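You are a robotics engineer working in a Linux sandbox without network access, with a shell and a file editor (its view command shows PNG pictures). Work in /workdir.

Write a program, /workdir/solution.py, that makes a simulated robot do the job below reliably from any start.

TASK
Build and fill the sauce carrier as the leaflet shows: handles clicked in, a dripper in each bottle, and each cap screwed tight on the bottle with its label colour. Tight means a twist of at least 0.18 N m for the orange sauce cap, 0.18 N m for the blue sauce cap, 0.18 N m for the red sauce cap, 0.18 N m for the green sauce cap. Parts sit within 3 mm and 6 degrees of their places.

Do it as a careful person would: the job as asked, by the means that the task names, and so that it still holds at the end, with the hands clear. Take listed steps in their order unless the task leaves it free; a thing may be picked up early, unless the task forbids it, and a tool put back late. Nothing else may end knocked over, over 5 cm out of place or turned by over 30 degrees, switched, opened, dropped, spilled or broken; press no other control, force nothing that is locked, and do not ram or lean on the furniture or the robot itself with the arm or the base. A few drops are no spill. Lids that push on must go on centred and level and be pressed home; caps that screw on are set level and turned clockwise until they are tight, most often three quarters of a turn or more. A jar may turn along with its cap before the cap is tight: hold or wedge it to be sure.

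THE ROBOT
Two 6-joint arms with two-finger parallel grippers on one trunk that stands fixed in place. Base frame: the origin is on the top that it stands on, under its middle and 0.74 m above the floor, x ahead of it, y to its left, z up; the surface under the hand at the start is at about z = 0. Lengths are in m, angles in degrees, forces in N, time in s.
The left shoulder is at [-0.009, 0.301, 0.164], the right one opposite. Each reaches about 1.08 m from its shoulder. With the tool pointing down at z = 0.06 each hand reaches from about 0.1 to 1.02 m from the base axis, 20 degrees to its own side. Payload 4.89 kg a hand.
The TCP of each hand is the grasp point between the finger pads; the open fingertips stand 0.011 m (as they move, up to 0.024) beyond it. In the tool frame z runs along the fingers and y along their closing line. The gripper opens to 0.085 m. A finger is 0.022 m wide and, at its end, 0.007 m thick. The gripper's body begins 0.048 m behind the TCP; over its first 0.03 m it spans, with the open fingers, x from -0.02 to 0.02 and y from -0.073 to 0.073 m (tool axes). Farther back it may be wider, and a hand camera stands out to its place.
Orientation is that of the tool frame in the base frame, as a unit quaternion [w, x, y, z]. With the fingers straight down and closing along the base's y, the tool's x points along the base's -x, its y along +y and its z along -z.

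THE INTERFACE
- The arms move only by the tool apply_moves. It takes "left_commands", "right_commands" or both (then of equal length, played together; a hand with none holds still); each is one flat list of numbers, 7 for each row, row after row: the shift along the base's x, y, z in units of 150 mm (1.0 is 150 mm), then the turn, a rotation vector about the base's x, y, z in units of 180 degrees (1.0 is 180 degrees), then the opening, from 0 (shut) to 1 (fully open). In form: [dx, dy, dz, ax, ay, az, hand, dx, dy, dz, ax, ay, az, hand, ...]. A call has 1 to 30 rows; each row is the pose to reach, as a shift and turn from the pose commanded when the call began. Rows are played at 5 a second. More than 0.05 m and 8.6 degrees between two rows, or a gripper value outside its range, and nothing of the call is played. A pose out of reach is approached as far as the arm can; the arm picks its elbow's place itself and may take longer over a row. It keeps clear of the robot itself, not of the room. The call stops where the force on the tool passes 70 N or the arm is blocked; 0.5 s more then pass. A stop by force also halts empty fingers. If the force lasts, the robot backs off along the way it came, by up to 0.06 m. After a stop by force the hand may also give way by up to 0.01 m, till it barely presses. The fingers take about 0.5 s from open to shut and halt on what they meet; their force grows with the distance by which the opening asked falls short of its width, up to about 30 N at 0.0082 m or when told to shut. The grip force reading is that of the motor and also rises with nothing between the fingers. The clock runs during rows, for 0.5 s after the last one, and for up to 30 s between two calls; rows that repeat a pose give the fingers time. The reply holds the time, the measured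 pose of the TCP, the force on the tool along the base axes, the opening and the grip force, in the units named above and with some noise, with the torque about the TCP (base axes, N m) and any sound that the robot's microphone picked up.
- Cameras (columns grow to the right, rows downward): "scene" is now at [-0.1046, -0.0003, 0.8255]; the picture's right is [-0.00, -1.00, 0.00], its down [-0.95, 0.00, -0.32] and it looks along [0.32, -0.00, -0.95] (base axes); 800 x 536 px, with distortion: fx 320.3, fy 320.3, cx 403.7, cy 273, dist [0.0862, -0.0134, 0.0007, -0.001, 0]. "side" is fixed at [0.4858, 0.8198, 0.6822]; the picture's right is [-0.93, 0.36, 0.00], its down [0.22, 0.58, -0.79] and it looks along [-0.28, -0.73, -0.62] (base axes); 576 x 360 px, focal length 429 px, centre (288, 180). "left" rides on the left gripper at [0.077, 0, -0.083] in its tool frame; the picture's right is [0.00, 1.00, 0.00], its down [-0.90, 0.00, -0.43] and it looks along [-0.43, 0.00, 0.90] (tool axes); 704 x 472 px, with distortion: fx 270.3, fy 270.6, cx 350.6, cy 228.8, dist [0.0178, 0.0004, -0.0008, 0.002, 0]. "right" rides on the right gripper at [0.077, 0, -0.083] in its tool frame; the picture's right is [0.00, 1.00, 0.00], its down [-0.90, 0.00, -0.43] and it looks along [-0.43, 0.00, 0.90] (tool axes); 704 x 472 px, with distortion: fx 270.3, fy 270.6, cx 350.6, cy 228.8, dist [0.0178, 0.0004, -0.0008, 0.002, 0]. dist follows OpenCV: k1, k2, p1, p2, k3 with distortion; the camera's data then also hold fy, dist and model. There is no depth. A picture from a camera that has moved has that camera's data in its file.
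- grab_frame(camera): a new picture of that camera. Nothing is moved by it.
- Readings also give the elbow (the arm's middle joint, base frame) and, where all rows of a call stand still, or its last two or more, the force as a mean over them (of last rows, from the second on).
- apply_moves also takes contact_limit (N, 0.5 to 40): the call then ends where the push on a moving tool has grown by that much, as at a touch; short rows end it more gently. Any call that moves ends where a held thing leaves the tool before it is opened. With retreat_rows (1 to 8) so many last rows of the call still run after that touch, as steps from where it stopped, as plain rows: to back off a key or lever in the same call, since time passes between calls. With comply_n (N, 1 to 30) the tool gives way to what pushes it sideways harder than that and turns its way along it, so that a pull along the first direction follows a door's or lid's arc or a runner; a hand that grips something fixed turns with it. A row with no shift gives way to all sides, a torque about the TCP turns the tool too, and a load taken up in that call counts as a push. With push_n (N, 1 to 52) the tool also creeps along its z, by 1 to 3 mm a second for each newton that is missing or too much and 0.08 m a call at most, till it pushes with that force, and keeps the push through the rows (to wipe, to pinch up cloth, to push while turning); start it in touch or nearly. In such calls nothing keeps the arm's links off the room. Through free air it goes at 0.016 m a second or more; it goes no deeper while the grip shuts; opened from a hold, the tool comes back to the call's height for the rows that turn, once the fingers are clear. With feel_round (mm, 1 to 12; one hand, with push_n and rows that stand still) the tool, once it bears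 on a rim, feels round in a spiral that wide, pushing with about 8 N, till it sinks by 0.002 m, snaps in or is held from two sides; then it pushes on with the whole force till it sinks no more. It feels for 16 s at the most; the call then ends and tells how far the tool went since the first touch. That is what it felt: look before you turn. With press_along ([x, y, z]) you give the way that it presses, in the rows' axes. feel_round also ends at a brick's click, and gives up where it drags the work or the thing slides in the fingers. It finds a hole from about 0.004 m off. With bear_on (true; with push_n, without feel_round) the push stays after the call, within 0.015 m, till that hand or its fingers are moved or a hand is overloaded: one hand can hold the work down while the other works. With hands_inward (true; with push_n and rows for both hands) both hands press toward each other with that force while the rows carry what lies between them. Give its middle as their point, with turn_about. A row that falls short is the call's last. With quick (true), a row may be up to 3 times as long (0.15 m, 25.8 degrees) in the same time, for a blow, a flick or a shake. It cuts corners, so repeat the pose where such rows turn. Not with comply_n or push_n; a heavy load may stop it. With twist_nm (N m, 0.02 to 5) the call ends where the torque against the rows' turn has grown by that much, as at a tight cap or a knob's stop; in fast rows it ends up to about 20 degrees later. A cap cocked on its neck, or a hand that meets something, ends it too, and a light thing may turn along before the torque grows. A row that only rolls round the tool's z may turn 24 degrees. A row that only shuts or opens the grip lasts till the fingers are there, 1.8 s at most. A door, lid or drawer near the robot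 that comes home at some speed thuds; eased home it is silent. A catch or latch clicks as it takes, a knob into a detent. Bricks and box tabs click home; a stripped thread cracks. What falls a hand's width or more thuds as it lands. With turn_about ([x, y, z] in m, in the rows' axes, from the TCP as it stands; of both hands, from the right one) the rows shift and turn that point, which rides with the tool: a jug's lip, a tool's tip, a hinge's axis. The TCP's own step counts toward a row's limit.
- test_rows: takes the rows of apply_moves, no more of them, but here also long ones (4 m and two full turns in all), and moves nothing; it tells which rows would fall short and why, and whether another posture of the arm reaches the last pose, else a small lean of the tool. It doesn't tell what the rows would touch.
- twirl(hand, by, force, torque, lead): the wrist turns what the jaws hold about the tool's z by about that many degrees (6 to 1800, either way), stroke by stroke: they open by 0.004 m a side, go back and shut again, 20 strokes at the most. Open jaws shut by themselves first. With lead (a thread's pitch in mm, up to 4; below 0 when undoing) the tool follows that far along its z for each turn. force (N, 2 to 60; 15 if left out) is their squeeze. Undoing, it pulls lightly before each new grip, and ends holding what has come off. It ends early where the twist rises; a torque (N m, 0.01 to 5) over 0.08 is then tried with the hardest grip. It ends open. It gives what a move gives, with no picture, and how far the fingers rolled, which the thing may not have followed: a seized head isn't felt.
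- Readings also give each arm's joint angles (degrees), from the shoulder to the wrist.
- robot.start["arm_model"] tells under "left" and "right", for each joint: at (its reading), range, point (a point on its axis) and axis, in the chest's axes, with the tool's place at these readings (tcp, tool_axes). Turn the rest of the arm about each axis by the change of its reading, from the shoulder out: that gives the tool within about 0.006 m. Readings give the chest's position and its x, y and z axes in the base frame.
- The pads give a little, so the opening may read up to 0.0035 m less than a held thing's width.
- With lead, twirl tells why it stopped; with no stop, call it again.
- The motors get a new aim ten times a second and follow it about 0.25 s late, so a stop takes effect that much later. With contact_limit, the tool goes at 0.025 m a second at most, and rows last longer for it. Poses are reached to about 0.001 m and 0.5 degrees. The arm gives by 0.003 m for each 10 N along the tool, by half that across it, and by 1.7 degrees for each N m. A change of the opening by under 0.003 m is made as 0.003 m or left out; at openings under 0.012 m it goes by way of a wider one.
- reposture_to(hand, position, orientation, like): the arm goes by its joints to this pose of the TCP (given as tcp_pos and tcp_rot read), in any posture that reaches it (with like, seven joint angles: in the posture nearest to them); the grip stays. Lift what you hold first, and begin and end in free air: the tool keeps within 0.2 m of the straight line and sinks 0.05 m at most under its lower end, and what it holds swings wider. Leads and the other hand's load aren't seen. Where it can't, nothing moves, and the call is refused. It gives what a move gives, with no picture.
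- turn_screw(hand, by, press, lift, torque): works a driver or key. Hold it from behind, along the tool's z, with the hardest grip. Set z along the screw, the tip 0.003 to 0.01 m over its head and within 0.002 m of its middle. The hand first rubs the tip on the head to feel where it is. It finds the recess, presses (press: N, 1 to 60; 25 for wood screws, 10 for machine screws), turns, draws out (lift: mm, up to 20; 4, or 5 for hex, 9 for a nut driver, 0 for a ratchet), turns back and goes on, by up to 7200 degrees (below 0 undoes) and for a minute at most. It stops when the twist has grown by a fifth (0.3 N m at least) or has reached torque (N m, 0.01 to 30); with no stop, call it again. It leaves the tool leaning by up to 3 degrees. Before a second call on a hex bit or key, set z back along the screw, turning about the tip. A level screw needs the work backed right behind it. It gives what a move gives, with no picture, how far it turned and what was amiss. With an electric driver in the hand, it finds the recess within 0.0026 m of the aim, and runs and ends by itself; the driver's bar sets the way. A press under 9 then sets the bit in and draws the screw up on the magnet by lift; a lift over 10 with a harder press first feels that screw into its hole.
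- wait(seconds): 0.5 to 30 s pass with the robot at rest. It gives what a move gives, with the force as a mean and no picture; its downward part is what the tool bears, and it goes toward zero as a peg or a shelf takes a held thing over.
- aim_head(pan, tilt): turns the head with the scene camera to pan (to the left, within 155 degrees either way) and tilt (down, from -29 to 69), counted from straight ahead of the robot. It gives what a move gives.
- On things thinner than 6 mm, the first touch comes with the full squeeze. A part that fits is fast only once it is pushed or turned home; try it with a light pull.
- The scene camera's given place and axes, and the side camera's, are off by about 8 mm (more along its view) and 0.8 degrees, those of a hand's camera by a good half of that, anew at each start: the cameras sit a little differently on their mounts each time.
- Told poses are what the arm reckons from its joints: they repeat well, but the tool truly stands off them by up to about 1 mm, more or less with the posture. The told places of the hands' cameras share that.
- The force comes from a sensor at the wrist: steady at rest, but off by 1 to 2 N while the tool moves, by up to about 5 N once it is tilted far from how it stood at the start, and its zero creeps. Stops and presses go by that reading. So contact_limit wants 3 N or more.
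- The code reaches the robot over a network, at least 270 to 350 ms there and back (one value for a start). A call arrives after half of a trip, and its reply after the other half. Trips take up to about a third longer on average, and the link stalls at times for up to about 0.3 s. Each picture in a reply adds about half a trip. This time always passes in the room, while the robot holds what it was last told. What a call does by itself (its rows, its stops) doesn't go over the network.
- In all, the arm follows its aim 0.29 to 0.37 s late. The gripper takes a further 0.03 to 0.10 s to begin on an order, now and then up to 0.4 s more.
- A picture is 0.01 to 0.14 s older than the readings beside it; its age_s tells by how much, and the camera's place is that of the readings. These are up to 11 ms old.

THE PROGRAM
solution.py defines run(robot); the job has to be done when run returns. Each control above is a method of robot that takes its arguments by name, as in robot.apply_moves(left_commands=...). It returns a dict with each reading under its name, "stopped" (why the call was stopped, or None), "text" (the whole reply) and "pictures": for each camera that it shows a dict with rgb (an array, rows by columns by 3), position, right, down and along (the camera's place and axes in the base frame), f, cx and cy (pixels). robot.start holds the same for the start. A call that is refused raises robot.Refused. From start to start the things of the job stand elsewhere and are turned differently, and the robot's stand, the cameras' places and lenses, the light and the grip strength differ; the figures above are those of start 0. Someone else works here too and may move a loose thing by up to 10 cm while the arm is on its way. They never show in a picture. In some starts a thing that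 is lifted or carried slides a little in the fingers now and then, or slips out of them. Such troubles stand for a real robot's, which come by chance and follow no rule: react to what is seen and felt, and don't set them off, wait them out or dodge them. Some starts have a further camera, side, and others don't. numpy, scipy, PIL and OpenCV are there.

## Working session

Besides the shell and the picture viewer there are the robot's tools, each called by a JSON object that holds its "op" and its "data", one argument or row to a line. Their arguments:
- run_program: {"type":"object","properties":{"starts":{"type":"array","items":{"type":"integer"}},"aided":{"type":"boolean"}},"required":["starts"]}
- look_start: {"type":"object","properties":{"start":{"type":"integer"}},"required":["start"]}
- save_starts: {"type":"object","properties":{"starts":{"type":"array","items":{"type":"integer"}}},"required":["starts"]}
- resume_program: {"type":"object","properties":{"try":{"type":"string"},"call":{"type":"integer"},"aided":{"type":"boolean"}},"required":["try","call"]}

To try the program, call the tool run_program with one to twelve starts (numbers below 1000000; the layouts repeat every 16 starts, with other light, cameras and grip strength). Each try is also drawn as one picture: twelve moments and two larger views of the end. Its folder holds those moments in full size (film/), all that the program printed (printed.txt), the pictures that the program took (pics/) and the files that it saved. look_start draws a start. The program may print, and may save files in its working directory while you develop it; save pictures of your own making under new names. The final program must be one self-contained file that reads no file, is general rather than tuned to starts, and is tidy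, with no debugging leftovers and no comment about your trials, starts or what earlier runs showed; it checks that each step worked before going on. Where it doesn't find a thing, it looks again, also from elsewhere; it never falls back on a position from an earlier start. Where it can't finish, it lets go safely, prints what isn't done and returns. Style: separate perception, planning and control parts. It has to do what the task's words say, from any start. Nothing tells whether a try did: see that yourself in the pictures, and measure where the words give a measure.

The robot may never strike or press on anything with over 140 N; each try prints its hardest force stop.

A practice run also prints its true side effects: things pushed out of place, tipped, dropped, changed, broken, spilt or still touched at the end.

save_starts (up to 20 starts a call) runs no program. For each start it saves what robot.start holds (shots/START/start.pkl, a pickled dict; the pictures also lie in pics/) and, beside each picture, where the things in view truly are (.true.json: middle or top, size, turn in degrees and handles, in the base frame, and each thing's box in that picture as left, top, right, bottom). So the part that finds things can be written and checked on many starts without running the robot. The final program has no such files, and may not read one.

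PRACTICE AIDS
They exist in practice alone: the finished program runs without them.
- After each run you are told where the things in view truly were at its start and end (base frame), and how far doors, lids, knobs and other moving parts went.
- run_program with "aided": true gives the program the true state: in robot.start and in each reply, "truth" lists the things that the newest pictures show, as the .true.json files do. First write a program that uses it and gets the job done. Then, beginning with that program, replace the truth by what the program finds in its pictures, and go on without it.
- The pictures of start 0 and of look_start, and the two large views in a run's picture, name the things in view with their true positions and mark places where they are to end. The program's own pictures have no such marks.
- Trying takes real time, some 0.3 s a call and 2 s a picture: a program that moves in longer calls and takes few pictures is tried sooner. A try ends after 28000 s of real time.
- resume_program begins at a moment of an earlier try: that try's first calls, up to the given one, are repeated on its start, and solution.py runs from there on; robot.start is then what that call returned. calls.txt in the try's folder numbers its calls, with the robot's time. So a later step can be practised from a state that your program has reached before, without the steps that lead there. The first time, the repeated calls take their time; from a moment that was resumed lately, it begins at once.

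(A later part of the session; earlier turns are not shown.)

```bash
cd /workdir && cat src/h_hand.py src/i_job.py
```

```text
# ======================================================================================
# Control: one arm
# ======================================================================================

ROW_UNITS = np.array([0.15] * 3 + [np.pi] * 3)
BRISK, STEADY, CAREFUL, CREEP = 0.042, 0.016, 0.005, 0.002  # metres per row
TURN_PER_ROW = 7.5 * DEG
TIPPING_FORCE, TIPPING_TORQUE = 2.5, 0.2


class Setback(Exception):
    """Something did not go as planned; the step can be tried again."""


class Hand:
    """Moves one arm and reads its sensors. `readings` is shared by both hands."""

    def __init__(self, robot, readings, side):
        self.robot, self.readings, self.side = robot, readings, side
        shoulder = np.add(robot.start["arm_model"][side]["point"][0], robot.start["chest position"])
        self.linkage = Linkage(shoulder)
        self.mount, self.gains = NOMINAL_MOUNT, np.ones(3)
        self.opening = FULLY_OPEN
        self.load, self.load_pose, self.load_width = None, None, 0.0
        self.among_things = False
        self.snaps_heard = 0

    def read(self, name):
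        return np.array(self.readings[f"{self.side}_{name}"], float)

    @property
    def pose(self):
        rotation = Rotation.from_quat(np.roll(self.read("tcp_rot"), -1))
        return shift(self.read("tcp_pos")) @ turn(rotation.as_rotvec())

    @property
    def height(self):
        return self.read("tcp_pos")[2]

    @property
    def twist(self):
        return self.read("ft_torque")[2]

    @property
    def posture(self):
        return self.posture_for(self.pose)

    def posture_for(self, pose):
        return self.linkage.postures(pose[None])[0]

    @property
    def width(self):
        return float(np.clip(self.read("width"), 0, FULLY_OPEN))

    @property
    def load_points(self):
        return apply(self.load_pose, self.load.kind.shape.extremes) if self.load else np.zeros((0, 3))

    def picture(self):
        return Picture(self.robot.grab_frame(camera=self.side)["pictures"][self.side], self.gains)

    def send(self, steps, **options):
        """Plays one row for each step from the present pose. True if a touch ended it early."""
        rows = np.c_[np.array(steps) / ROW_UNITS, np.full(len(steps), self.opening / FULLY_OPEN)]
        try:
            reply = self.robot.apply_moves(**{f"{self.side}_commands": rows.ravel().tolist()}, **options)
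        except self.robot.Refused as refusal:
            raise Setback(f"a move was refused: {refusal}") from refusal
        self.readings.clear()
        self.readings.update(reply)
        self.among_things |= "contact_limit" in options
        self.snaps_heard += any(sound in str(reply.get("heard")) for sound in ("snap", "click"))
        self._check_load()
        if reply["stopped"] and "contact_limit" not in options:
            raise Setback(f"the {self.side} arm {reply['stopped']}")
        return bool(reply["stopped"])

    def _check_load(self):
        part = self.load
        if part:
            part.pose = self.pose @ self.load_pose
            if self.width < 0.5 * self.load_width:
                self.load, part.state, part.doubted = None, LOOSE, True
                raise Setback(f"the {part.kind.name} slipped out of the fingers")

    def _travel(self, poses_at, stride, **options):
        """Goes along poses_at(0..1), setting off and arriving gently."""
        way = poses_at(np.linspace(0, 1, 21))
        steps = 20 * np.array([difference(after, before) for before, after in zip(way, way[1:])])
        rows = max(length(steps[:, :3]).max() / stride, length(steps[:, 3:]).max() / TURN_PER_ROW, 1)
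        calls = int(max(rows // 29, length(steps[:, 3:]).max() // (165 * DEG))) + 1
        paces = np.r_[0.5, np.ones(int(np.ceil(rows / calls)) - 1), 0.5]
        for call in range(calls):
            poses = poses_at((call + np.cumsum(paces) / paces.sum()) / calls)
            if self.send([difference(pose, self.pose) for pose in poses], **options):
                return True
            if length(difference(poses[-1], self.pose) * [1, 1, 1, 0.1, 0.1, 0.1]) > 6 * MM:
                raise Setback(f"the {self.side} arm fell short of its aim")
        return False

    def follow(self, route):
        self.among_things = False
        for posture in route:
            start = self.posture
            self._travel(lambda shares: self.linkage.poses(start + np.outer(shares, posture - start)), BRISK)

    def glide(self, pose, stride=STEADY, **options):
        """Goes straight to a pose. With contact_limit, True if it touched something on the way."""
        start = self.pose
        step = difference(pose, start)
        return self._travel(lambda shares: [nudged(start, share * step) for share in shares], stride, **options)

    def close_in(self, pose):
        """Goes to a pose along the tool's z, feeling for anything in the way."""
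        self.glide(backed_off(pose, 0.04))
        if self.glide(pose, CAREFUL, contact_limit=6):
            raise Setback(f"the {self.side} hand met something")
        self.settle_at(pose)

    def settle_at(self, pose):
        """Makes small corrections till the tool stands as near to the pose as the arm allows."""
        for tolerance in np.array([0.3, 0.35, 0.4, 0.5, 0.65]) * MM:
            error = difference(pose, self.pose)
            if length(error * [1, 1, 0.2, 0, 0, 0.06]) < tolerance:
                return
            self.send([error])

    def set_opening(self, opening):
        self.opening = min(opening, FULLY_OPEN)
        self.send(np.zeros((2, 6)))

    def pinch(self, width):
        """Shuts the fingers on something of this width. If there is none, they open again."""
        self.set_opening(0)
        closed_on_it = max(width - 4.5 * MM, 0.4 * width) < self.width < width + 3 * MM
        if not closed_on_it:
            self.set_opening(max(width, self.width) + FINGER_PLAY)
        return closed_on_it

    def hold(self, part, pose_in_tool):
        self.load, self.load_pose, self.load_width = part, pose_in_tool, self.width
        part.state, part.carrier = HELD, None

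    def let_go(self):
        if self.load:
            self.load.state, self.load = LOOSE, None
        self.set_opening(self.width + FINGER_PLAY)

    def back_off(self):
        self.send(np.linspace(0, difference(backed_off(self.pose, STAND_OFF), self.pose), 6)[1:])
        self.among_things = False

    def withdraw(self):
        """Lets go of whatever the fingers hold, and backs out from among the things."""
        if self.opening == 0 and self.width > 2 * MM:
            self.let_go()
        if self.among_things:
            self.back_off()

    def touch_down(self, reach):
        """Goes down, by this much at most, till the tool or its load bears on something."""
        return self.glide(raised(self.pose, -reach), CREEP, contact_limit=5)

    def wiggle_in(self):
        """Lowers a long load by 0.008 m in small circles, in which each of its ends finds its groove.

        True if it still bears on something. An end that bears alone tips the load between the
        pads under a small force, but its torque shows.
        """
        start, force, torque = self.pose, self.read("force"), self.read("ft_torque")
        shares = np.linspace(0, 1, 31)[1:, None]
        circles = 1.7 * MM * np.sin(np.pi * shares) ** 0.4 * np.resize(circle(8), (30, 3))
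        touched = self.send(np.c_[circles - 8 * MM * shares * Z, np.zeros((30, 3))], contact_limit=10)
        bearing = (self.read("force") - force)[2] / TIPPING_FORCE
        tipping = abs((self.read("ft_torque") - torque) @ start[:3, 1]) / TIPPING_TORQUE
        return touched or (bearing > 0.5 and tipping > 0.5 and bearing + tipping > 1.3)

    def press(self, force):
        """Presses down on what the tool touches, and keeps pressing."""
        self.send(np.zeros((8, 6)), push_n=force, press_along=[0, 0, -1], bear_on=True)

    def ease_off(self, sideways=(0, 0)):
        """Ends a hard press, in which the arm has sprung back by about 0.02 m and given way sideways."""
        self.send(np.linspace(0, np.r_[sideways, 0.022, 0, 0, 0], 6)[1:])

    def spin_to(self, spin, point, per_row=TURN_PER_ROW, **options):
        """Turns the upright tool to this spin, keeping it at the point, or over it while it pushes."""
        for remaining_calls in range(int(abs(spin - self.posture[5]) // (170 * DEG)) + 1, 0, -1):
            angle = (spin - self.posture[5]) / remaining_calls
            height = self.height if "push_n" in options else point[2]
            upright = standing(np.r_[point[:2], height], yaw_of(self.pose @ TOOL_DOWN)) @ TOOL_DOWN
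            angles = np.linspace(0, angle, int(abs(angle) / per_row) + 2)
            self.send([difference(pose, self.pose) for pose in upright @ turn(np.outer(angles, -Z))], **options)


# ======================================================================================
# Control: looking at things and handling them
# ======================================================================================

SOCKET_DEPTH = 0.018
SEARCH_ROUNDS = [np.r_[[0 * Z], circle(count) * radius * MM] for count, radius in ((4, 0.8), (6, 1.4), (8, 2.2))]


class Bench:
    """Both hands at work: they get about, look, pick things up and set them down."""

    def __init__(self, robot):
        readings = dict(robot.start)
        self.hands = {side: Hand(robot, readings, side) for side in SIDES}
        self.scene = Scene()
        self.planner = Planner(self.scene, {side: hand.linkage for side, hand in self.hands.items()},
                               lambda side: self.hands[side].posture)
        self.origin = None

    def go(self, hand, posture):
        """Brings an arm to a posture by a free way, with the other arm out of that way."""
        other = self.hands[OTHER[hand.side]]
        for arm, goal in (other, self.planner.parking(other.side)), (hand, posture):
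            if length((goal - arm.posture) * TRAVEL_WEIGHTS) > (0.03 if arm is other else 0.002):
                room = self.planner.room(arm.side, other_parked=False)
                route = room.route(arm.posture, goal, max(arm.width, arm.opening), arm.load_points)
                if route is None:
                    raise Setback(f"the {arm.side} arm has no free way")
                arm.follow(route)

    def view_from(self, hand):
        """A new picture by a hand's camera."""
        screens = [(shape_of(CAMERA_POLE), np.eye(4))]
        for arm in self.hands.values():
            capsules = arm.linkage.capsules(arm.posture[None])[0]
            screens += [(shape_of(capsules[:Linkage.ELBOW] if arm is hand else capsules), np.eye(4)),
                        (hand_shape(arm.width), arm.pose)]
        return View(hand.picture(), hand.pose @ hand.mount, tuple(screens))

    def look_at(self, hand, *things):
        """Measures the things and the hand's load from where the hand is."""
        view, places = self.view_from(hand), [thing.corners for thing in things]
        if hand.load:
            hand.load_pose = pose_in_hand(view, hand.load.kind, hand.pose, hand.load_pose)
            hand.load.pose = hand.pose @ hand.load_pose
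        self.scene.update(view)
        for thing, place in zip(things, places):
            if not self.scene.measure(view, thing) or length(thing.corners - place).max() > 0.018:
                raise Setback(f"the {thing.kind.name} is not where it was")
        return view

    def get_ready(self):
        """Draws the arms up and in, finds where their cameras sit and looks round their shoulders."""
        for hand in self.hands.values():
            heading, reach = hand.posture[:2]
            pictures = [hand.picture()]
            for posture in ((heading, reach, CRUISE, 0, 0, 0),
                            (heading, 0.36, CRUISE, 0, 0, 0),
                            (heading, 0.36, CRUISE, 0, 0, hand.linkage.outward * 100 * DEG)):
                hand.follow([np.array(posture)])
                pictures.append(hand.picture())
            hand.mount = measure_mount(pictures)
            hand.gains = measure_gains(pictures, hand.mount)
            self.look_at(hand)

    def find(self, *kinds):
        """Looks from one place after another till no thing of these kinds is lacking."""
        looks = []
        while self.scene.lacking(*kinds):
            lacking = self.scene.lacking(*kinds)
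            if len(looks) == 20:
                raise Setback("it can't find: " + ", ".join(kind.name for kind in lacking))
            target = self.planner.next_target(lacking, looks)
            hand = self.go_to_see(target, max(kind.viewing_distance for kind in lacking),
                                  [view.eye for view, _ in looks])
            looks.append((self.view_from(hand), target))
            self.scene.update(looks[-1][0], widen=0.02 * max(len(looks) - 6, 0))

    def go_to_see(self, target, nearest, earlier_eyes):
        for side, posture in self.planner.viewpoints(target, nearest, earlier_eyes)[:6]:
            try:
                self.go(self.hands[side], posture)
                return self.hands[side]
            except Setback as setback:
                print(f"Trying another viewpoint: {setback}.")
        raise Setback("no viewpoint can be reached")

    def stand_before(self, hand, thing, grip, opening):
        """Brings the hand to a little short of a grip on a thing, from where it can take a close look."""
        hand.opening = min(opening, FULLY_OPEN)
        self.go(hand, hand.posture_for(backed_off(thing.pose @ grip, STAND_OFF)))
        if abs(hand.width - hand.opening) > 3 * MM:
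            hand.set_opening(opening)

    def grasp(self, thing, transfer):
        """Shuts the transfer's hand on a thing. Gives the thing's pose in the tool frame."""
        hand, pinch = self.hands[transfer.side], transfer.pinch
        self.stand_before(hand, thing, transfer.grip, max(pinch.width * MM, 0.012) + FINGER_PLAY)
        self.look_at(hand, thing)
        hand.close_in(backed_off(thing.pose @ transfer.grip, 2 * MM * pinch.on_shoulder))
        if pinch.on_shoulder:
            hand.set_opening((pinch.width + 3.5) * MM)
            hand.touch_down(6 * MM)
            hand.glide(raised(hand.pose, -1.2 * MM))
            hand.set_opening(pinch.width * MM)
        planned = inverse(transfer.grip)
        miss = difference(inverse(hand.pose) @ thing.pose, planned)
        if not hand.pinch(pinch.width * MM):
            self.scene.disbelieve(thing)
            raise Setback(f"the fingers did not close on the {thing.kind.name}")
        return nudged(planned, miss * [1, 0, not pinch.on_shoulder, 0, 1, 0])

    def pick_up(self, part, transfer):
        hand, pose_in_tool = self.hands[transfer.side], self.grasp(part, transfer)
        self.origin = part.pose, part.carrier
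        hand.hold(part, pose_in_tool)
        hand.glide(raised(hand.pose, LIFT))
        return hand

    def hover_over(self, hand, goal, height):
        self.look_at(hand)
        self.go(hand, hand.posture_for(raised(goal @ inverse(hand.load_pose), height)))

    @staticmethod
    def lower_load(hand, goal, height):
        """Lowers the load from a height above its goal. Tells at what height it bears, or None."""
        aim = goal @ inverse(hand.load_pose)
        if not hand.glide(raised(aim, height), CAREFUL, contact_limit=5):
            hand.settle_at(raised(aim, height))
            if not (hand.load.kind is SLAT and hand.wiggle_in() or hand.touch_down(height + 0.016)):
                return None
        return hand.height - aim[2, 3]

    def slide_in(self, hand, goal, depth, slack, offsets):
        """Slides the load down a seat till it bears within `slack` of its goal.

        Where it bears on an edge, it is lifted and tried at the next offset. If none will do,
        it ends above the seat again and gives False.
        """
        height = depth
        hand.glide(raised(goal @ inverse(hand.load_pose), depth + 0.014), CAREFUL)
        for offset in offsets:
            height = self.lower_load(hand, shift(offset) @ goal, height + 3 * MM)
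            if height is None:
                break
            if height < slack:
                return True
            hand.glide(raised(hand.pose, 3 * MM))
        hand.glide(raised(hand.pose, goal[2, 3] + depth + HOVER - hand.load.pose[2, 3]))
        return False

    @staticmethod
    def release(hand, pose, state, carrier):
        part = hand.load
        hand.let_go()
        part.pose, part.state, part.carrier = pose, state, carrier
        hand.back_off()

    def set_down(self, hand, spot, carrier=None):
        """Stands the load on a free spot, or in a socket of the carrier."""
        self.hover_over(hand, spot, LIFT)
        self.look_at(hand)
        if not self.slide_in(hand, spot, SOCKET_DEPTH, 0.012, SEARCH_ROUNDS[1]):
            raise Setback(f"the {hand.load.kind.name} can't be set down")
        self.release(hand, spot, LOOSE, carrier)

    def recover(self):
        """Leaves both hands empty and clear of the things. A load goes back where it came from."""
        for hand in self.hands.values():
            if hand.load:
                self.set_down(hand, *self.origin)
            if hand.among_things:
                hand.withdraw()
                self.look_at(hand)

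    def stand_clear(self):
        """Lowers any load till it bears and lets go, and parks both arms."""
        for hand in sorted(self.hands.values(), key=lambda hand: not (hand.load or hand.among_things)):
            try:
                if hand.load:
                    hand.touch_down(hand.height)
                hand.withdraw()
                self.go(hand, self.planner.parking(hand.side))
            except Setback as setback:
                print(f"The {hand.side} hand stays where it is: {setback}.")


# ======================================================================================
# Control: the job
# ======================================================================================

TIGHT_TWIST = 0.18
TIGHT_CAP_HEIGHT = 0.14
THREAD_ANGLE = 660 * DEG
HARD_PRESS = 51
SEATED = 2.5 * MM
ATTEMPTS = 8


class Job:
    """Builds the carrier step by step, as the leaflet shows."""

    def __init__(self, robot):
        self.bench = Bench(robot)
        self.hands, self.scene, self.planner = self.bench.hands, self.bench.scene, self.bench.planner
        self.fastenings = {CAP: (self.screw_on, self.centre), HANDLE: (self.click_in,)}
        self.parts_in = {}
        self.finished = set()
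        self.approved_base = None

    @property
    def base(self):
        return self.scene.all_of(BASE)[0]

    def support_of(self, seat):
        """The thing that takes the seat's part."""
        if seat.kind in (DRIPPER, CAP):
            return next(part for other, part in self.parts_in.items()
                        if other.kind is BOTTLE and other.sauce == seat.sauce)
        return self.base

    def goal_of(self, seat):
        goal, support = seat.pose_on(self.base.pose), self.support_of(seat)
        if support.kind is BOTTLE:
            goal[:2, 3] = support.pose[:2, 3]
        return goal

    # ---- bringing things ----

    def bring_base_within_reach(self):
        """Slides the base a little if the arms can't do all their work on it where it stands."""
        if self.approved_base and length(self.base.corners - self.approved_base.corners).max() < 0.015:
            return
        slide = None if self.planner.can_finish_on(self.base.pose) else self.planner.base_shift(self.base)
        if slide:
            hand = self.hands[slide.side]
            self.bench.grasp(self.base, slide)
            hand.glide(slide.goal @ slide.grip, CAREFUL, contact_limit=15)
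            self.scene.move(self.base, slide.goal)
            hand.withdraw()
            self.bench.look_at(hand, self.base)
        self.approved_base = copy.copy(self.base)

    def insert(self, hand, seat, spin):
        part, support, depth = hand.load, self.support_of(seat), seat.depth * MM
        self.bench.hover_over(hand, self.goal_of(seat) @ spin, depth + HOVER)
        for offsets in SEARCH_ROUNDS:
            self.bench.look_at(hand, support)
            goal = self.goal_of(seat) @ spin
            if self.bench.slide_in(hand, goal, depth, seat.slack * MM, offsets):
                felt_home = part.pose[2, 3] < goal[2, 3] + SEATED
                self.bench.release(hand, goal, FITTED, support)
                self.parts_in[seat] = part
                if seat.kind not in self.fastenings and felt_home and self.scene.measure(self.bench.view_from(hand), part):
                    self.finished.add(seat)
                return
        raise Setback(f"the {seat} does not go down into its place")

    def bring(self, seats):
        """Takes a part one move nearer to one of these seats."""
        self.bench.find(BASE, seats[0].kind)
        self.bring_base_within_reach()
        for seat, part in itertools.product(self.planner.in_order(seats, self.base), self.scene.besides()):
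            goal = self.goal_of(seat)
            transfer = seat.takes(part) and self.planner.transfer(part, goal, seat.depth * MM + HOVER)
            if transfer:
                break
        else:
            raise Setback(f"no hand can bring the {seats[0]}")
        hand = self.bench.pick_up(part, transfer)
        if transfer.goal is goal:
            self.insert(hand, seat, transfer.spin)
        else:
            self.bench.set_down(hand, transfer.goal @ transfer.spin)

    # ---- fastening ----

    def stand_over(self, cap):
        """Brings a hand over a cap. Gives the hand, its grip on the cap and the spins open to it."""
        plan = self.planner.turning(cap.top)
        if plan is None:
            raise Setback("no hand can turn the cap")
        hand, postures = self.hands[plan[0]], plan[1]
        grip = inverse(cap.pose) @ hand.linkage.poses(postures)[0]
        self.bench.stand_before(hand, cap, grip, CAP_WIDTH + FINGER_PLAY)
        self.scene.refer_to(self.bench.look_at(hand, cap), self.base)
        return hand, cap.pose @ grip, postures[:, 5]

    @staticmethod
    def pinch_cap(hand):
        if not hand.pinch(CAP_WIDTH):
            raise Setback("the fingers did not close on the cap")

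    def screw_on(self, seat):
        """Runs a cap down its thread between the fingers, and tightens it."""
        cap = self.parts_in[seat]
        hand, grip, spins = self.stand_over(cap)
        if cap.pose[2, 3] > TIGHT_CAP_HEIGHT + MM:
            hand.close_in(grip)
            strokes = int(np.ceil(THREAD_ANGLE / np.ptp(spins) - 0.01))
            for _ in range(strokes):
                self.pinch_cap(hand)
                hand.spin_to(spins[0] - THREAD_ANGLE / strokes, cap.top, push_n=8)
                point = np.r_[cap.top[:2], hand.height]
                hand.let_go()
                hand.spin_to(spins[0], point, 20 * DEG, quick=True)
        self.tighten(hand, cap, spins)

    @staticmethod
    def tighten(hand, cap, spins):
        """Turns a cap under pressing fingertips till they slip on it.

        The pressure wedges the bottle against the base, so that it can't turn along.
        """
        touch_height = TIGHT_CAP_HEIGHT + CAP.shape.bounds.high[2] + fingertip(0)
        hand.glide(shift(np.r_[cap.top[:2], touch_height + 0.012] - hand.pose[:3, 3]) @ hand.pose)
        hand.set_opening(0)
        idle = hand.twist
        if not hand.touch_down(0.017) or abs(hand.height - touch_height) > 2.5 * MM:
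            raise Setback("the cap did not run down its thread")
        cap.pose[2, 3] = TIGHT_CAP_HEIGHT
        hand.press(HARD_PRESS)
        twists, given_way = [0], np.zeros(2)
        for spin in spins[3:27:3]:
            given_way += hand.pose[:2, 3] - cap.top[:2]
            hand.spin_to(spin, cap.top, 4 * DEG, push_n=HARD_PRESS, bear_on=True)
            twists.append(hand.twist - idle)
            if sorted(twists)[-2] > 1.35 * TIGHT_TWIST:
                break
        hand.ease_off(given_way)
        hand.back_off()
        if sorted(twists)[-2] < 1.2 * TIGHT_TWIST:
            raise Setback(f"the cap took a twist of only {sorted(twists)[-2]:.2f} N m")

    def centre(self, seat):
        """Lifts a bottle by its cap back to the middle of its cell, if tightening has moved it."""
        cap = self.parts_in[seat]
        for _ in range(3):
            hand, grip, _ = self.stand_over(cap)
            self.support_of(seat).pose[:2, 3] = cap.top[:2]
            error = (seat.pose_on(self.base.pose)[:3, 3] - cap.top) * [1, 1, 0]
            if length(error) < 1.5 * MM:
                return
            hand.close_in(grip)
            self.pinch_cap(hand)
            hand.glide(raised(grip, 4 * MM))
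            hand.settle_at(raised(shift(error) @ grip, 4 * MM))
            hand.touch_down(0.01)
            hand.withdraw()
        raise Setback("the bottle does not stay in the middle of its cell")

    def stand_to_press(self, part):
        """Brings shut fingers over a part. Gives the hand, and its pose on the part's top in the part's frame."""
        plan = self.planner.pressing(part)
        if plan is None:
            raise Setback(f"no hand can press the {part.kind.name}")
        hand, grip = self.hands[plan[0]], inverse(part.pose) @ plan[1]
        self.bench.stand_before(hand, part, grip, 0)
        return hand, grip

    def feel_height(self, seat):
        """Makes sure, by a touch on its top, of a part that was not both felt and seen to go home."""
        part = self.parts_in[seat]
        hand, grip = self.stand_to_press(part)
        hand.close_in(raised(part.pose @ grip, 0.02))
        touched = hand.touch_down(0.026)
        excess = hand.height - (part.pose @ grip)[2, 3]
        hand.back_off()
        if not touched or excess > SEATED:
            part.pose, part.doubted = raised(part.pose, max(excess, 0)), not touched
            self.start_over(seat)

    def click_in(self, seat):
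        handle = self.parts_in[seat]
        hand, grip = self.stand_to_press(handle)
        self.bench.look_at(hand, handle)
        hand.close_in(raised(handle.pose @ grip, 0.01))
        if not hand.touch_down(0.016):
            raise Setback("the fingers met no handle")
        hand.press(HARD_PRESS)
        hand.ease_off()
        hand.back_off()
        if sum(hand.snaps_heard for hand in self.hands.values()) < sum(s.kind is HANDLE for s in self.parts_in):
            raise Setback("the handle did not click")

    def start_over(self, seat):
        """Counts a seat as empty again, so that its part is taken up and fitted anew."""
        print(f"The {seat} does not sit in its place.")
        part = self.parts_in.pop(seat)
        part.state, part.carrier = LOOSE, None if part.doubted else part.carrier

    # ---- the whole ----

    def persist(self, action, *arguments):
        """Does something, starting over after setbacks. True if it worked in the end."""
        for attempt in range(ATTEMPTS + 1):
            try:
                if attempt:
                    self.bench.recover()
                if attempt < ATTEMPTS:
                    action(*arguments)
                    return True
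            except Setback as setback:
                print(f"Setback: {setback}.")
        return False

    def do_step(self, seats):
        """Fills the seats of one of the leaflet's steps. True if the next step can follow."""
        for _ in range(4 * len(seats)):
            empty = [seat for seat in seats if seat not in self.parts_in]
            if not empty:
                return True
            if not self.persist(self.bring, empty):
                break
            for seat in (self.parts_in.keys() & empty) - self.finished:
                results = [self.persist(fasten, seat) for fasten in self.fastenings.get(seat.kind, [self.feel_height])]
                if all(results) and seat in self.parts_in:
                    self.finished.add(seat)
        return False

    def run(self):
        if self.persist(self.bench.get_ready) and self.persist(self.bench.find, *FIXTURES, BOTTLE, CAP, HANDLE):
            for step in LEAFLET_STEPS:
                if not self.do_step(step):
                    break
        self.bench.stand_clear()
        undone = [str(seat) for seat in SEATS if seat not in self.finished]
        print(f"Not done: {', '.join(undone)}." if undone else "The carrier is built and filled.")


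def run(robot):
    Job(robot).run()
```

```bash
cd /workdir && ls runs/023_start32 runs/023_start32/pics && cat dev/build.sh dev/resume.sh && cat dev/debug.py
```

```text
runs/023_start32:
calls.txt
film
film.png
pics
printed.txt
solution.py

runs/023_start32/pics:
355_scene.json
355_scene.png
356_side.json
356_side.png
357_right.json
357_right.png
#!/bin/bash
# build.sh        -> dev/lib.py only;  build.sh debug [extra.py] -> solution.py with logging;  build.sh final -> clean solution.py
cd /workdir; cat src/[a-z]_*.py > dev/lib.py
if [ "$1" = debug ]; then cat dev/lib.py dev/debug.py $2 > solution.py; fi
if [ "$1" = final ]; then cp dev/lib.py solution.py; fi
python -c "import ast;ast.parse(open('/workdir/dev/lib.py').read())"
#!/bin/bash
# resume.sh RUN_startS N [extra.py]: build solution.py that restores the state stored at look N
cd /workdir; python - "$1" "$2" <<'P'
import pickle,sys
f=open(f'/workdir/runs/{sys.argv[1]}/looks.pkl','rb')
while True:
    l=pickle.load(f)
    if l['n']==int(sys.argv[2]): break
l.pop('truth'); l.pop('frame')
open('/tmp/_res.py','w').write(f"_RESUME = _pk.loads({pickle.dumps(l)!r})\n")
P
cat $3 /dev/null >> /tmp/_res.py; dev/build.sh debug /tmp/_res.py


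# ---- development only: logging wrapper ----
import pickle as _pk, time as _tm, traceback as _tb, builtins as _bi, copy as _cp
np.set_printoptions(precision=2, suppress=True, linewidth=220)
_U = np.r_[[MM] * 3, [DEG] * 3]
class _Spy:
    def __init__(s, robot):
        s.r, s.start, s.Refused, s.n, s.t, s.frame = robot, robot.start, robot.Refused, 0, 0, None
        s.truth = robot.start.get('truth'); s.npic = 0
    def apply_moves(s, **k):
        rep = s.r.apply_moves(**k); s.n += 1; s.t = rep['time_s']
        a = 'left' if 'left_commands' in k else 'right'
        extra = {q: (v[:110].replace('the force on the tool changed by as much as was asked; the commanded pose now', 'touch') if isinstance(v, str) else v) for q, v in rep.items() if v and not q.startswith(('left_', 'right_', 'chest', 'head', 'text', 'time', 'pict', 'truth')) and 'joints allow' not in q}
        _log(f"  mv {a[0]} n{len(k[a + '_commands']) // 7} { {q: v for q, v in k.items() if 'commands' not in q} or ''} p{(np.array(rep[a + '_tcp_pos']) * 1000).round(1)} w{rep[a + '_width'] * 1000:.1f} F{np.array(rep[a + '_force'])} T{np.array(rep[a + '_ft_torque'])} {extra or ''}")
        return rep
    def wait(s, **k):
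        rep = s.r.wait(**k); s.n += 1; s.t = rep['time_s']; return rep
    def test_rows(s, **k):
        s.n += 1; return s.r.test_rows(**k)
    def grab_frame(s, **k):
        rep = s.r.grab_frame(**k); s.n += 1; s.frame = rep['pictures'][k['camera']]; s.truth = rep.get('truth'); return rep
def _log(text):
    _LOG.write(f"{_SPY.n} {_SPY.t:.0f} {text}\n"); _LOG.flush()
def print(*a):
    _log('PRINT ' + ' '.join(map(str, a))); _bi.print(f'{_SPY.n}', *[str(x)[:110] for x in a])
def _true_gap(t):
    word = {'base': 'base', 'slat': 'slat', 'cap': ' cap'}.get(t.kind.name, t.kind.name)
    c = [x for x in _SPY.truth or [] if word in x['name']]
    if not c: return ''
    x = min(c, key=lambda x: length(np.array(x['centre']) - t.middle))
    return f" true-est{((np.array(x['centre']) - t.middle) * 1000).round(1)} yaw{x['yaw']} tilt{x.get('tilt', 0)}"
def _show(x):
    if isinstance(x, Thing): return f"<{x.sauce} {x.kind.name} {(x.pose[:3, 3] * 1000).round(1)} y{yaw_of(x.pose) / DEG:.1f} up{x.pose[2, 2]:.2f} {x.state}{'?' * int(x.doubted)}>"
    if isinstance(x, Hand): return x.side
    if isinstance(x, Seat): return f'{x}{x.place}'
    if isinstance(x, Kind): return x.name
    if isinstance(x, Transfer): return f"T({x.side} w{x.pinch.width} lean{np.arccos(np.clip(-x.grip[2, 2], -1, 1)) / DEG:.0f} c{x.cost:.2f})"
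    if isinstance(x, np.ndarray) and x.shape == (4, 4): return str((x[:3, 3] * 1000).round(1))
    if isinstance(x, (list, tuple)): return '[' + ','.join(_show(y) for y in x[:4]) + ']'
    if isinstance(x, float): return f'{x:.4f}'
    return str(x).replace('\n', '')[:60]
def _trace(cls, *names):
    for name in names:
        def make(f, name):
            def g(self, *a, **k):
                _log(f"{name} {' '.join(map(_show, a))}"); t0 = _tm.process_time(); r = f(self, *a, **k)
                if cls not in (Job, Bench) or name == 'lower_load': _log(f"  {name} -> {_show(r)} cpu{_tm.process_time() - t0:.1f}")
                return r
            return g
        f = cls.__dict__[name]
        setattr(cls, name, make((lambda f: lambda self, *a, **k: f.__func__(*a, **k))(f) if isinstance(f, staticmethod) else f, name))
def _state(job):
    job = _JOB[0]
    T = job.scene.things
    return dict(things=[{**t.__dict__, 'kind': t.kind.name, 'carrier': T.index(t.carrier) if t.carrier in T else None} for t in T],
                parts_in={SEATS.index(s): T.index(p) for s, p in job.parts_in.items() if p in T}, finished=[SEATS.index(s) for s in job.finished],
                hands={a: dict(pose=h.pose, width=h.width, mount=h.mount, gains=h.gains, opening=h.opening, load=T.index(h.load) if h.load else None, load_pose=h.load_pose, load_width=h.load_width, shoulder=h.linkage.shoulder) for a, h in job.hands.items()})
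_JOB = []
_init = Job.__init__
def _ini(self, robot): _JOB.append(self); _init(self, robot)
Job.__init__ = _ini
_view_from = Bench.view_from
def _view(self, hand):
    v = _view_from(self, hand)
    with open('looks.pkl', 'ab') as f: _pk.dump(dict(n=_SPY.n, side=hand.side, frame={k: x for k, x in _SPY.frame.items() if k != 'rgb'}, truth=_SPY.truth, **_state(self)), f)
    return v
Bench.view_from = _view
_update = Scene.update
def _upd(self, view, *a, **k):
    old = {t: (t.doubted, t.pose) for t in self.things}; t0 = _tm.process_time(); _update(self, view, *a, **k)
    _log(f"  update cpu{_tm.process_time() - t0:.1f} " + ' '.join(['+' + _show(t) + f's{t.support:.2f}' + _true_gap(t) for t in self.things if t not in old] + ['-' + _show(t) for t in old if t not in self.things] + ['~' + _show(t) + _true_gap(t) for t in self.things if t in old and old[t][0] != t.doubted]))
Scene.update = _upd
_check = Scene.measure
def _chk(self, view, thing):
    p = thing.pose; t0 = _tm.process_time(); r = _check(self, view, thing)
    _log(f"  closeup {r} {_show(thing)} moved{(difference(thing.pose, p) / _U)[[0, 1, 5]]} sup{EdgeMatch(view.past(self.besides(thing)), thing.kind.shape, thing.pose, 1.2).support:.2f}{_true_gap(thing)} cpu{_tm.process_time() - t0:.1f}")
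    return r
Scene.measure = _chk
_pih = pose_in_hand
def pose_in_hand(view, kind, tool, expected):
    r = _pih(view, kind, tool, expected)
    _log(f"  inhand {kind.name} {difference(r, expected) / _U} sup{EdgeMatch(view, kind.shape, tool @ r, 1.2).mean_support:.2f}{_true_gap(Thing(kind, tool @ r))}")
    return r
_trace(Bench, 'find', 'go_to_see', 'stand_before', 'pick_up', 'lower_load', 'set_down', 'recover', 'stand_clear')
_trace(Job, 'insert', 'screw_on', 'click_in', 'feel_height', 'centre')
_trace(Planner, 'base_shift'); _trace(Hand, 'wiggle_in')
_trace(Room, 'route')
_RESUME = None
def _restore(spy):
    st = _RESUME; spy.n = st['n']
    spy.start = {**spy.wait(seconds=0.5), 'arm_model': {a: {'point': [h['shoulder']]} for a, h in st['hands'].items()}, 'chest position': [0, 0, 0]}
    job = Job(spy); KN = {k.name: k for k in KINDS + (LEAFLET,)}
    T = job.scene.things = [Thing(**{**{('tints' if k == 'tint' else k): ((v,) if k == 'tint' else v) for k, v in t.items()}, 'kind': KN[t['kind']]}) for t in st['things']]
    for t in T: t.carrier = None if t.carrier is None else T[t.carrier]
    job.parts_in = {SEATS[s]: T[p] for s, p in st['parts_in'].items()}; job.finished = {SEATS[s] for s in st['finished']}
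    for a, h in st['hands'].items():
        H = job.hands[a]; H.mount, H.opening, H.load_pose, H.load_width = h['mount'], h['opening'], h['load_pose'], h['load_width']
        H.gains = h.get('gains', np.ones(3)); H.load = None if h['load'] is None else T[h['load']]
    job.bench.get_ready = lambda: None
    if job.parts_in: job.approved_base = copy.copy(job.base)
    return job
def _resume(spy): _restore(spy).run()
def run(robot):
    global _LOG, _SPY
    _LOG = open('log.txt', 'w'); _SPY = _Spy(robot); t0 = _tm.time()
    try:
        if _RESUME: _resume(_SPY)
        else: Job(_SPY).run()
    except Exception:
        _log(_tb.format_exc()); _bi.print(_tb.format_exc()[-500:])
    _bi.print(f'calls {_SPY.n} sim {_SPY.t:.0f} cpu {_tm.process_time():.0f}')
```

View /workdir/runs/023_start32/pics/356_side.png

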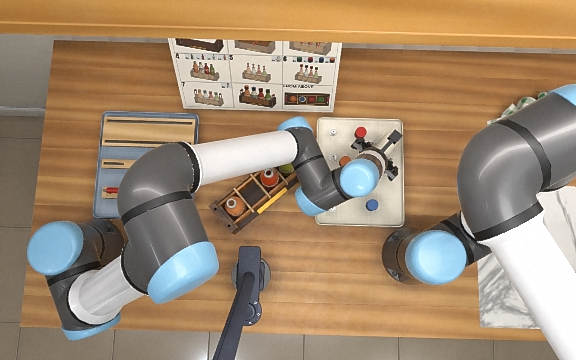

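View /workdir/runs/023_start32/pics/355_scene.png

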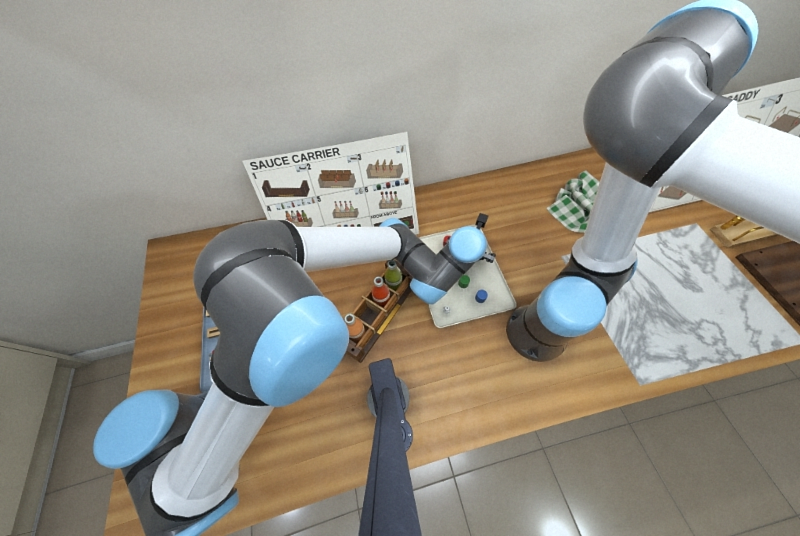

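```bash
cd /workdir && cat src/c_kit.py
```

```text
# ======================================================================================
# The kit and the hand
# ======================================================================================

def mirrored(spans_list, axis):
    """The boxes and their mirror images along one axis."""
    flipped = [[(-high, -low) if index == axis else (low, high)
                for index, (low, high) in enumerate(spans)] for spans in spans_list]
    return list(spans_list) + flipped


def base_shape():
    end = [[(119.3, 137.3), (-45, 45), (12, 72)], [(112.1, 119.3), (-26.9, 26.9), (12, 72)]]
    end += mirrored([[(112.1, 119.3), (34.4, 45), (12, 72)]], 1)
    shape = Shape(2.5).boxes([[(-137.3, 137.3), (-48, 48), (0, 12)]] + mirrored(end, 0))
    for hole in grid((-128.4, 128.4), (-28.1, 28.1), [0]):
        shape.rings([(72, 3.5)], shift(hole * MM))
    return shape


def slat_shape():
    teeth = mirrored([[(3.6, 53.4), (-3, 3), (0, 55)], [(60.6, 118), (-3, 3), (0, 55)]], 0)
    return Shape(1.5).boxes([[(-118, 118), (-3, 3), (0, 30)]] + teeth)


def divider_shape():
    hooks = mirrored([[(34.3, 40), (-2.5, 2.5), (20, 30)]], 0)
    return Shape(1.25).boxes([[(-40, 40), (-2.5, 2.5), (30, 56)],
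                              [(-26.5, 26.5), (-2.5, 2.5), (0, 30)]] + hooks)


def handle_shape():
    grip, across = [(-15.4, 7.4), (15.4, 7.4)], shift(66.5 * MM * Z) @ turn(X * 90 * DEG)
    shape = Shape().lathe(grip, across).rings(grip, across)
    wire = np.array([(0, 28.1, 0), (0, 28.1, 55), (0, 26.6, 60.8), (0, 22.4, 65), (0, 16, 66.5)])
    for half in wire, wire * [1, -1, 1]:
        for start, step in zip(half, np.diff(half, axis=0)):
            frame = shift(start * MM) @ turn(-X * np.arctan2(step[1], step[2]))
            shape.lathe([(0, 2.9), (length(step), 2.9)], frame)
    return shape


def bottle_shape():
    profile = [(0, 22.6), (18, 22.6), (42, 21.6), (58, 23.2), (82, 23.2), (100, 17.8),
               (120, 10), (130, 10), (130, 10.9), (142, 10.9)]
    return Shape().lathe(profile).rings([(0, 22.6), (82, 23.2), (142, 10.9), (142, 7.4)])


def dripper_shape():
    profile = [(0, 6.75), (9.3, 6.75), (9.3, 10.1), (12, 10.1), (12, 6.15), (22, 6.15)]
    return Shape(1).lathe(profile).rings([(0, 6.75), (12, 10.1), (22, 6.15), (22, 1.7)])


def cap_shape():
    profile = [(0, 14.65), (30, 14.65)]
    return Shape(1.5).lathe(profile).rings(profile)


def tray_shape(half_x, half_y, racks=()):
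    shape = Shape(5).boxes(racks)
    floor = [[(-half_x, half_x), (-half_y, half_y), (0, 4)]]
    rims = mirrored([[(half_x - 4, half_x), (-half_y, half_y), (4, 12)]], 0)
    rims += mirrored([[(-half_x, half_x), (half_y - 4, half_y), (4, 12)]], 1)
    for x, y in (half_x, half_y), (-half_x, -half_y):
        shape.lines([(x, -0.88 * y, 12), (x, 0.88 * y, 12)])
        shape.lines([(-0.9 * x, y, 12), (0.9 * x, y, 12)])
    return shape.boxes(floor + rims, creases=False)


def leaflet_shape():
    """The room that the leaning leaflet takes, with its origin in the middle of its lower edge."""
    return Shape().boxes([[(0, 10), (-225, 225), (0, 305)]], turn(Y * 30 * DEG), creases=False)


@dataclass(frozen=True)
class Pinch:
    """A way to hold a part, in millimetres and degrees.

    The pads meet the part `width` apart, on either side of `point`, along `closing`. The
    fingertips reach `bite` beyond that point. The hand may lean by any of the `leans`.
    With `on_shoulder`, the fingertips rest on a shoulder of the part, so that it can't tilt.
    """
    point: tuple
    width: float
    bite: float
    leans: tuple
    closing: tuple = (0, 1, 0)
    on_shoulder: bool = False


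@dataclass(eq=False)
class Kind:
    """What things of one sort have in common.

    `skin` lists points of the surface (mm) that show one of the `colours`, and `tints` tell
    the sauces apart. `rests` are the turns (degrees) from upright in which it can lie, rising, and
    `spins` the turns about its own z that change nothing. Things that are hard to spot are first
    sought on their `tray`, which may have `sockets` for them (x, y in mm, yaw in degrees). A thing
    counts as seen with `least_in_sight` of its outline in sight, and `least_support` (upright, lying)
    of that on edges. Where its ends are alike in outline, `hole` tells which has a dark hole (0 below,
    1 above) and the radius of the rim round it (mm). The first of the `pinches` is the one to fit it
    with; the others serve to stand it up.
    """
    name: str
    count: int
    shape: Shape
    colours: tuple = ()
    skin: np.ndarray = None
    tints: tuple = ()
    rests: tuple = ((0, 0, 0),)
    spins: tuple = (0, 180)
    tray: "Kind" = None
    sockets: tuple = ()
    viewing_distance: float = 0.24
    least_in_sight: float = 0.6
    least_support: tuple = ()
    hole: tuple = ()
    pinches: tuple = ()

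    @property
    def is_round(self):
        return len(self.spins) > 2

    @property
    def sight(self):
        """How far a camera can make out such a thing."""
        return 2.2 * self.viewing_distance

    @cached_property
    def resting_poses(self):
        """One pose for each way of lying, on a floor at z = 0 with the middle over the origin."""
        turns = turn(np.array(self.rests) * DEG) @ shift(-self.shape.middle)
        return shift(-apply(turns, self.shape.corners).min(axis=1) * Z) @ turns


def band(radius, *heights):
    return np.vstack([circle(6) * radius + Z * height for height in heights])


ANY_SPIN = tuple(range(0, 360, 15))
SAUCES = ("orange", "blue", "red", "green")
RACKS = [[(50, 131.5), (-126, 126), (4, 18.5)], [(-12, 12), (-120, 120), (4, 18)],
         [(-95, -64.5), (-110, 110), (4, 22)]]
TRAY_FLOOR = 4 * MM
SOCKET_LEAN = 9 * DEG
CAP_WIDTH = 29.7 * MM
LOOSE, HELD, FITTED = "loose", "held", "fitted"

LEAFLET = Kind("leaflet", 1, leaflet_shape())
BLUE_TRAY = Kind("blue tray", 1, tray_shape(147.5, 133, RACKS), ("slate",),
                 grid((-125, -40, 30), np.linspace(-110, 110, 6), [4]), spins=(0,), least_support=(0.58,))
WHITE_TRAY = Kind("white tray", 1, tray_shape(149, 120.5), ("white",),
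                  grid(np.linspace(-130, 130, 5), np.linspace(-105, 105, 4), [4]),
                  least_in_sight=0.7, least_support=(0.68,))
BASE = Kind("base", 1, base_shape(), ("walnut",),
            np.r_[grid((-90, -30, 30, 90), (-20, 20), [12]), grid((-128, 128), (-40, 0, 40), [72])],
            least_in_sight=0.45, least_support=(0.58,),
            pinches=(Pinch((124.7, 0, 60), 25.2, 14, (0, 15), closing=(1, 0, 0)),))
SLAT = Kind("slat", 2, slat_shape(), ("wood",), grid((-105, -80, -30, 30, 80, 105), [0], (35, 54)),
            rests=((0, 0, 0), (90, 0, 0)), tray=BLUE_TRAY, sockets=((62, 0, 90), (120, 0, 90)),
            least_in_sight=0.45, least_support=(0.45, 0.45),
            pinches=(Pinch((0, 0, 44), 6, 12, (0, 15, 30)),))
DIVIDER = Kind("divider", 3, divider_shape(), ("wood",), grid((-30, -10, 10, 30), [0], (36, 55)),
               rests=((0, 0, 0), (90, 0, 0)), tray=BLUE_TRAY,
               sockets=((0, -88, 90), (0, 0, 90), (0, 88, 90)),
               least_in_sight=0.45, least_support=(0.52, 0.52),
               pinches=(Pinch((0, 0, 47), 5, 10, (0, 15, 30)),))
HANDLE = Kind("handle", 2, handle_shape(), ("red",),
              apply(turn(X * 90 * DEG), band(4, -11, 11)) + 66.5 * Z,
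              rests=((0, 0, 0), (0, 86, 0)), tray=BLUE_TRAY, sockets=((-80, -60, 0), (-80, 60, 0)),
              least_support=(0.48, 0.45), pinches=(Pinch((0, 0, 52), 62, 9, (0, 15, 30, 45, 60)),))
BOTTLE = Kind("bottle", 4, bottle_shape(), ("orange", "white", "red", "green"),
              np.r_[band(16, 15), band(16, 92), band(11, 106)],
              tints=((0.33, 0.36), (0.06, 0.13), (0.78, 0.5), (0.02, 0.48)),
              rests=((0, 0, 0), (0, 90, 0)), spins=ANY_SPIN, least_in_sight=0.7, least_support=(0.48, 0.51),
              pinches=(Pinch((0, 0, 135), 22.4, 13, (0, 15, 30)),
                       Pinch((0, 0, 66), 46.4, 14, (30, 45, 60, 90, 115))))
DRIPPER = Kind("dripper", 4, dripper_shape(), ("white",), np.r_[band(8, 12), band(4.5, 22)],
               rests=((0, 0, 0), (0, 70, 0), (0, 110, 0)), spins=ANY_SPIN,
               tray=WHITE_TRAY, viewing_distance=0.14, least_in_sight=0.8, least_support=(0.36, 0.42), hole=(1, 4),
               pinches=(Pinch((0, 0, 18), 12.5, 6.2, (0,), on_shoulder=True),
                        Pinch((0, 0, 10.7), 20.2, 3, (35, 60, 90, 120)),
                        Pinch((0, 0, 6), 20.2, 3, (90,)), Pinch((0, 0, 15.5), 20.2, 3, (90,))))
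CAP = Kind("cap", 4, cap_shape(), SAUCES, np.r_[band(10, 8), band(10, 28)],
           tints=((0.46, 0.54), (-0.3, -0.32), (1.0, 0.17), (-0.32, 0.38)),
           rests=((0, 0, 0), (0, 90, 0)), spins=ANY_SPIN, least_in_sight=0.7, least_support=(0.6, 0.71),
           pinches=(Pinch((0, 0, 20), 29.7, 8, (0, 15, 30, 45, 60)),))
TRAYS = (BLUE_TRAY, WHITE_TRAY)
FIXTURES = TRAYS + (BASE,)
PARTS = (BOTTLE, CAP, HANDLE, SLAT, DIVIDER, DRIPPER)
KINDS = FIXTURES + PARTS


@dataclass(eq=False)
class Thing:
    """One thing, as last seen.

    `extent` tells how much outline that sighting rested on, and `tints` holds the tints of all
    sightings. A thing that sits in a socket or a seat has a `carrier`, and goes along with it.
    """
    kind: Kind
    pose: np.ndarray
    tints: tuple = ()
    support: float = 0.0
    extent: float = 0.0
    sauce: str = ""
    doubted: bool = False
    state: str = LOOSE
    carrier: "Thing" = None

    @property
    def middle(self):
        return apply(self.pose, self.kind.shape.middle)

    @property
    def top(self):
        return apply(self.pose, self.kind.shape.bounds.high * Z)

    @property
    def corners(self):
        return apply(self.pose, self.kind.shape.corners)

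    def distance(self, points):
        return self.kind.shape.distance(apply(inverse(self.pose), points))

    def overlaps(self, other):
        return any(a.distance(apply(b.pose, b.kind.shape.cores)).min() < -MM
                   for a, b in ((self, other), (other, self)))


def fingertip(width):
    """How far the fingertips stand beyond the TCP at this opening."""
    return -0.0328 + np.sqrt(0.0572 ** 2 - (width / 2 - 0.0057) ** 2)


def hand_shape(width):
    """The fingers, their links and the palm in the tool frame."""
    gap, tip = width / 2 / MM, fingertip(width) / MM
    finger = [[(-11, 11), (gap, gap + 7), (tip - 37.5, tip)],
              [(-7.5, 7.5), (gap + 7, gap + 13), (tip - 37.5, tip - 6)],
              [(-14, 14), (gap, gap + 32), (tip - 55, tip - 37.5)],
              [(-19, 19), (max(gap * 0.6, 5), 72), (-90, tip - 55)]]
    return Shape(50).boxes(mirrored(finger, 1) + [[(-20, 20), (-45, 45), (-90, -54)]])


def open_fingers():
    """The edges of the fully open fingers that a hand's camera sees."""
    shape = Shape(1.5)
    for chain in ([(10.54, 49.82, -25), (10.62, 49.75, -10)],
                  [(10.81, 49.48, -1), (10.74, 49.45, 6)],
                  [(10.05, 48.91, 8.63), (10.05, 42.74, 8.57)],
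                  [(6, 42.85, 10.9), (-6, 42.85, 10.9)],
                  [(-11.28, 42.98, 5), (-11.48, 43.07, -25)],
                  [(9.17, 28.03, -50.98), (8.88, 19.59, -60.48)],
                  [(11.22, 74.8, -46.08), (11.88, 74.36, -38.16)],
                  [(8.18, 65.77, -34.24), (8.33, 60.65, -32.52)]):
        shape.lines(chain).lines(np.array(chain) * [1, -1, 1])
    return shape


OPEN_FINGERS = open_fingers()
CAMERA_HOUSINGS = Shape().boxes([[(60, 98), (-21, 21), (-120, -78)], [(-55, -33), (-20, 20), (-125, -80)]],
                                creases=False)
FULLY_OPEN = 0.085
SIDES = ("left", "right")
OTHER = {"left": "right", "right": "left"}
```

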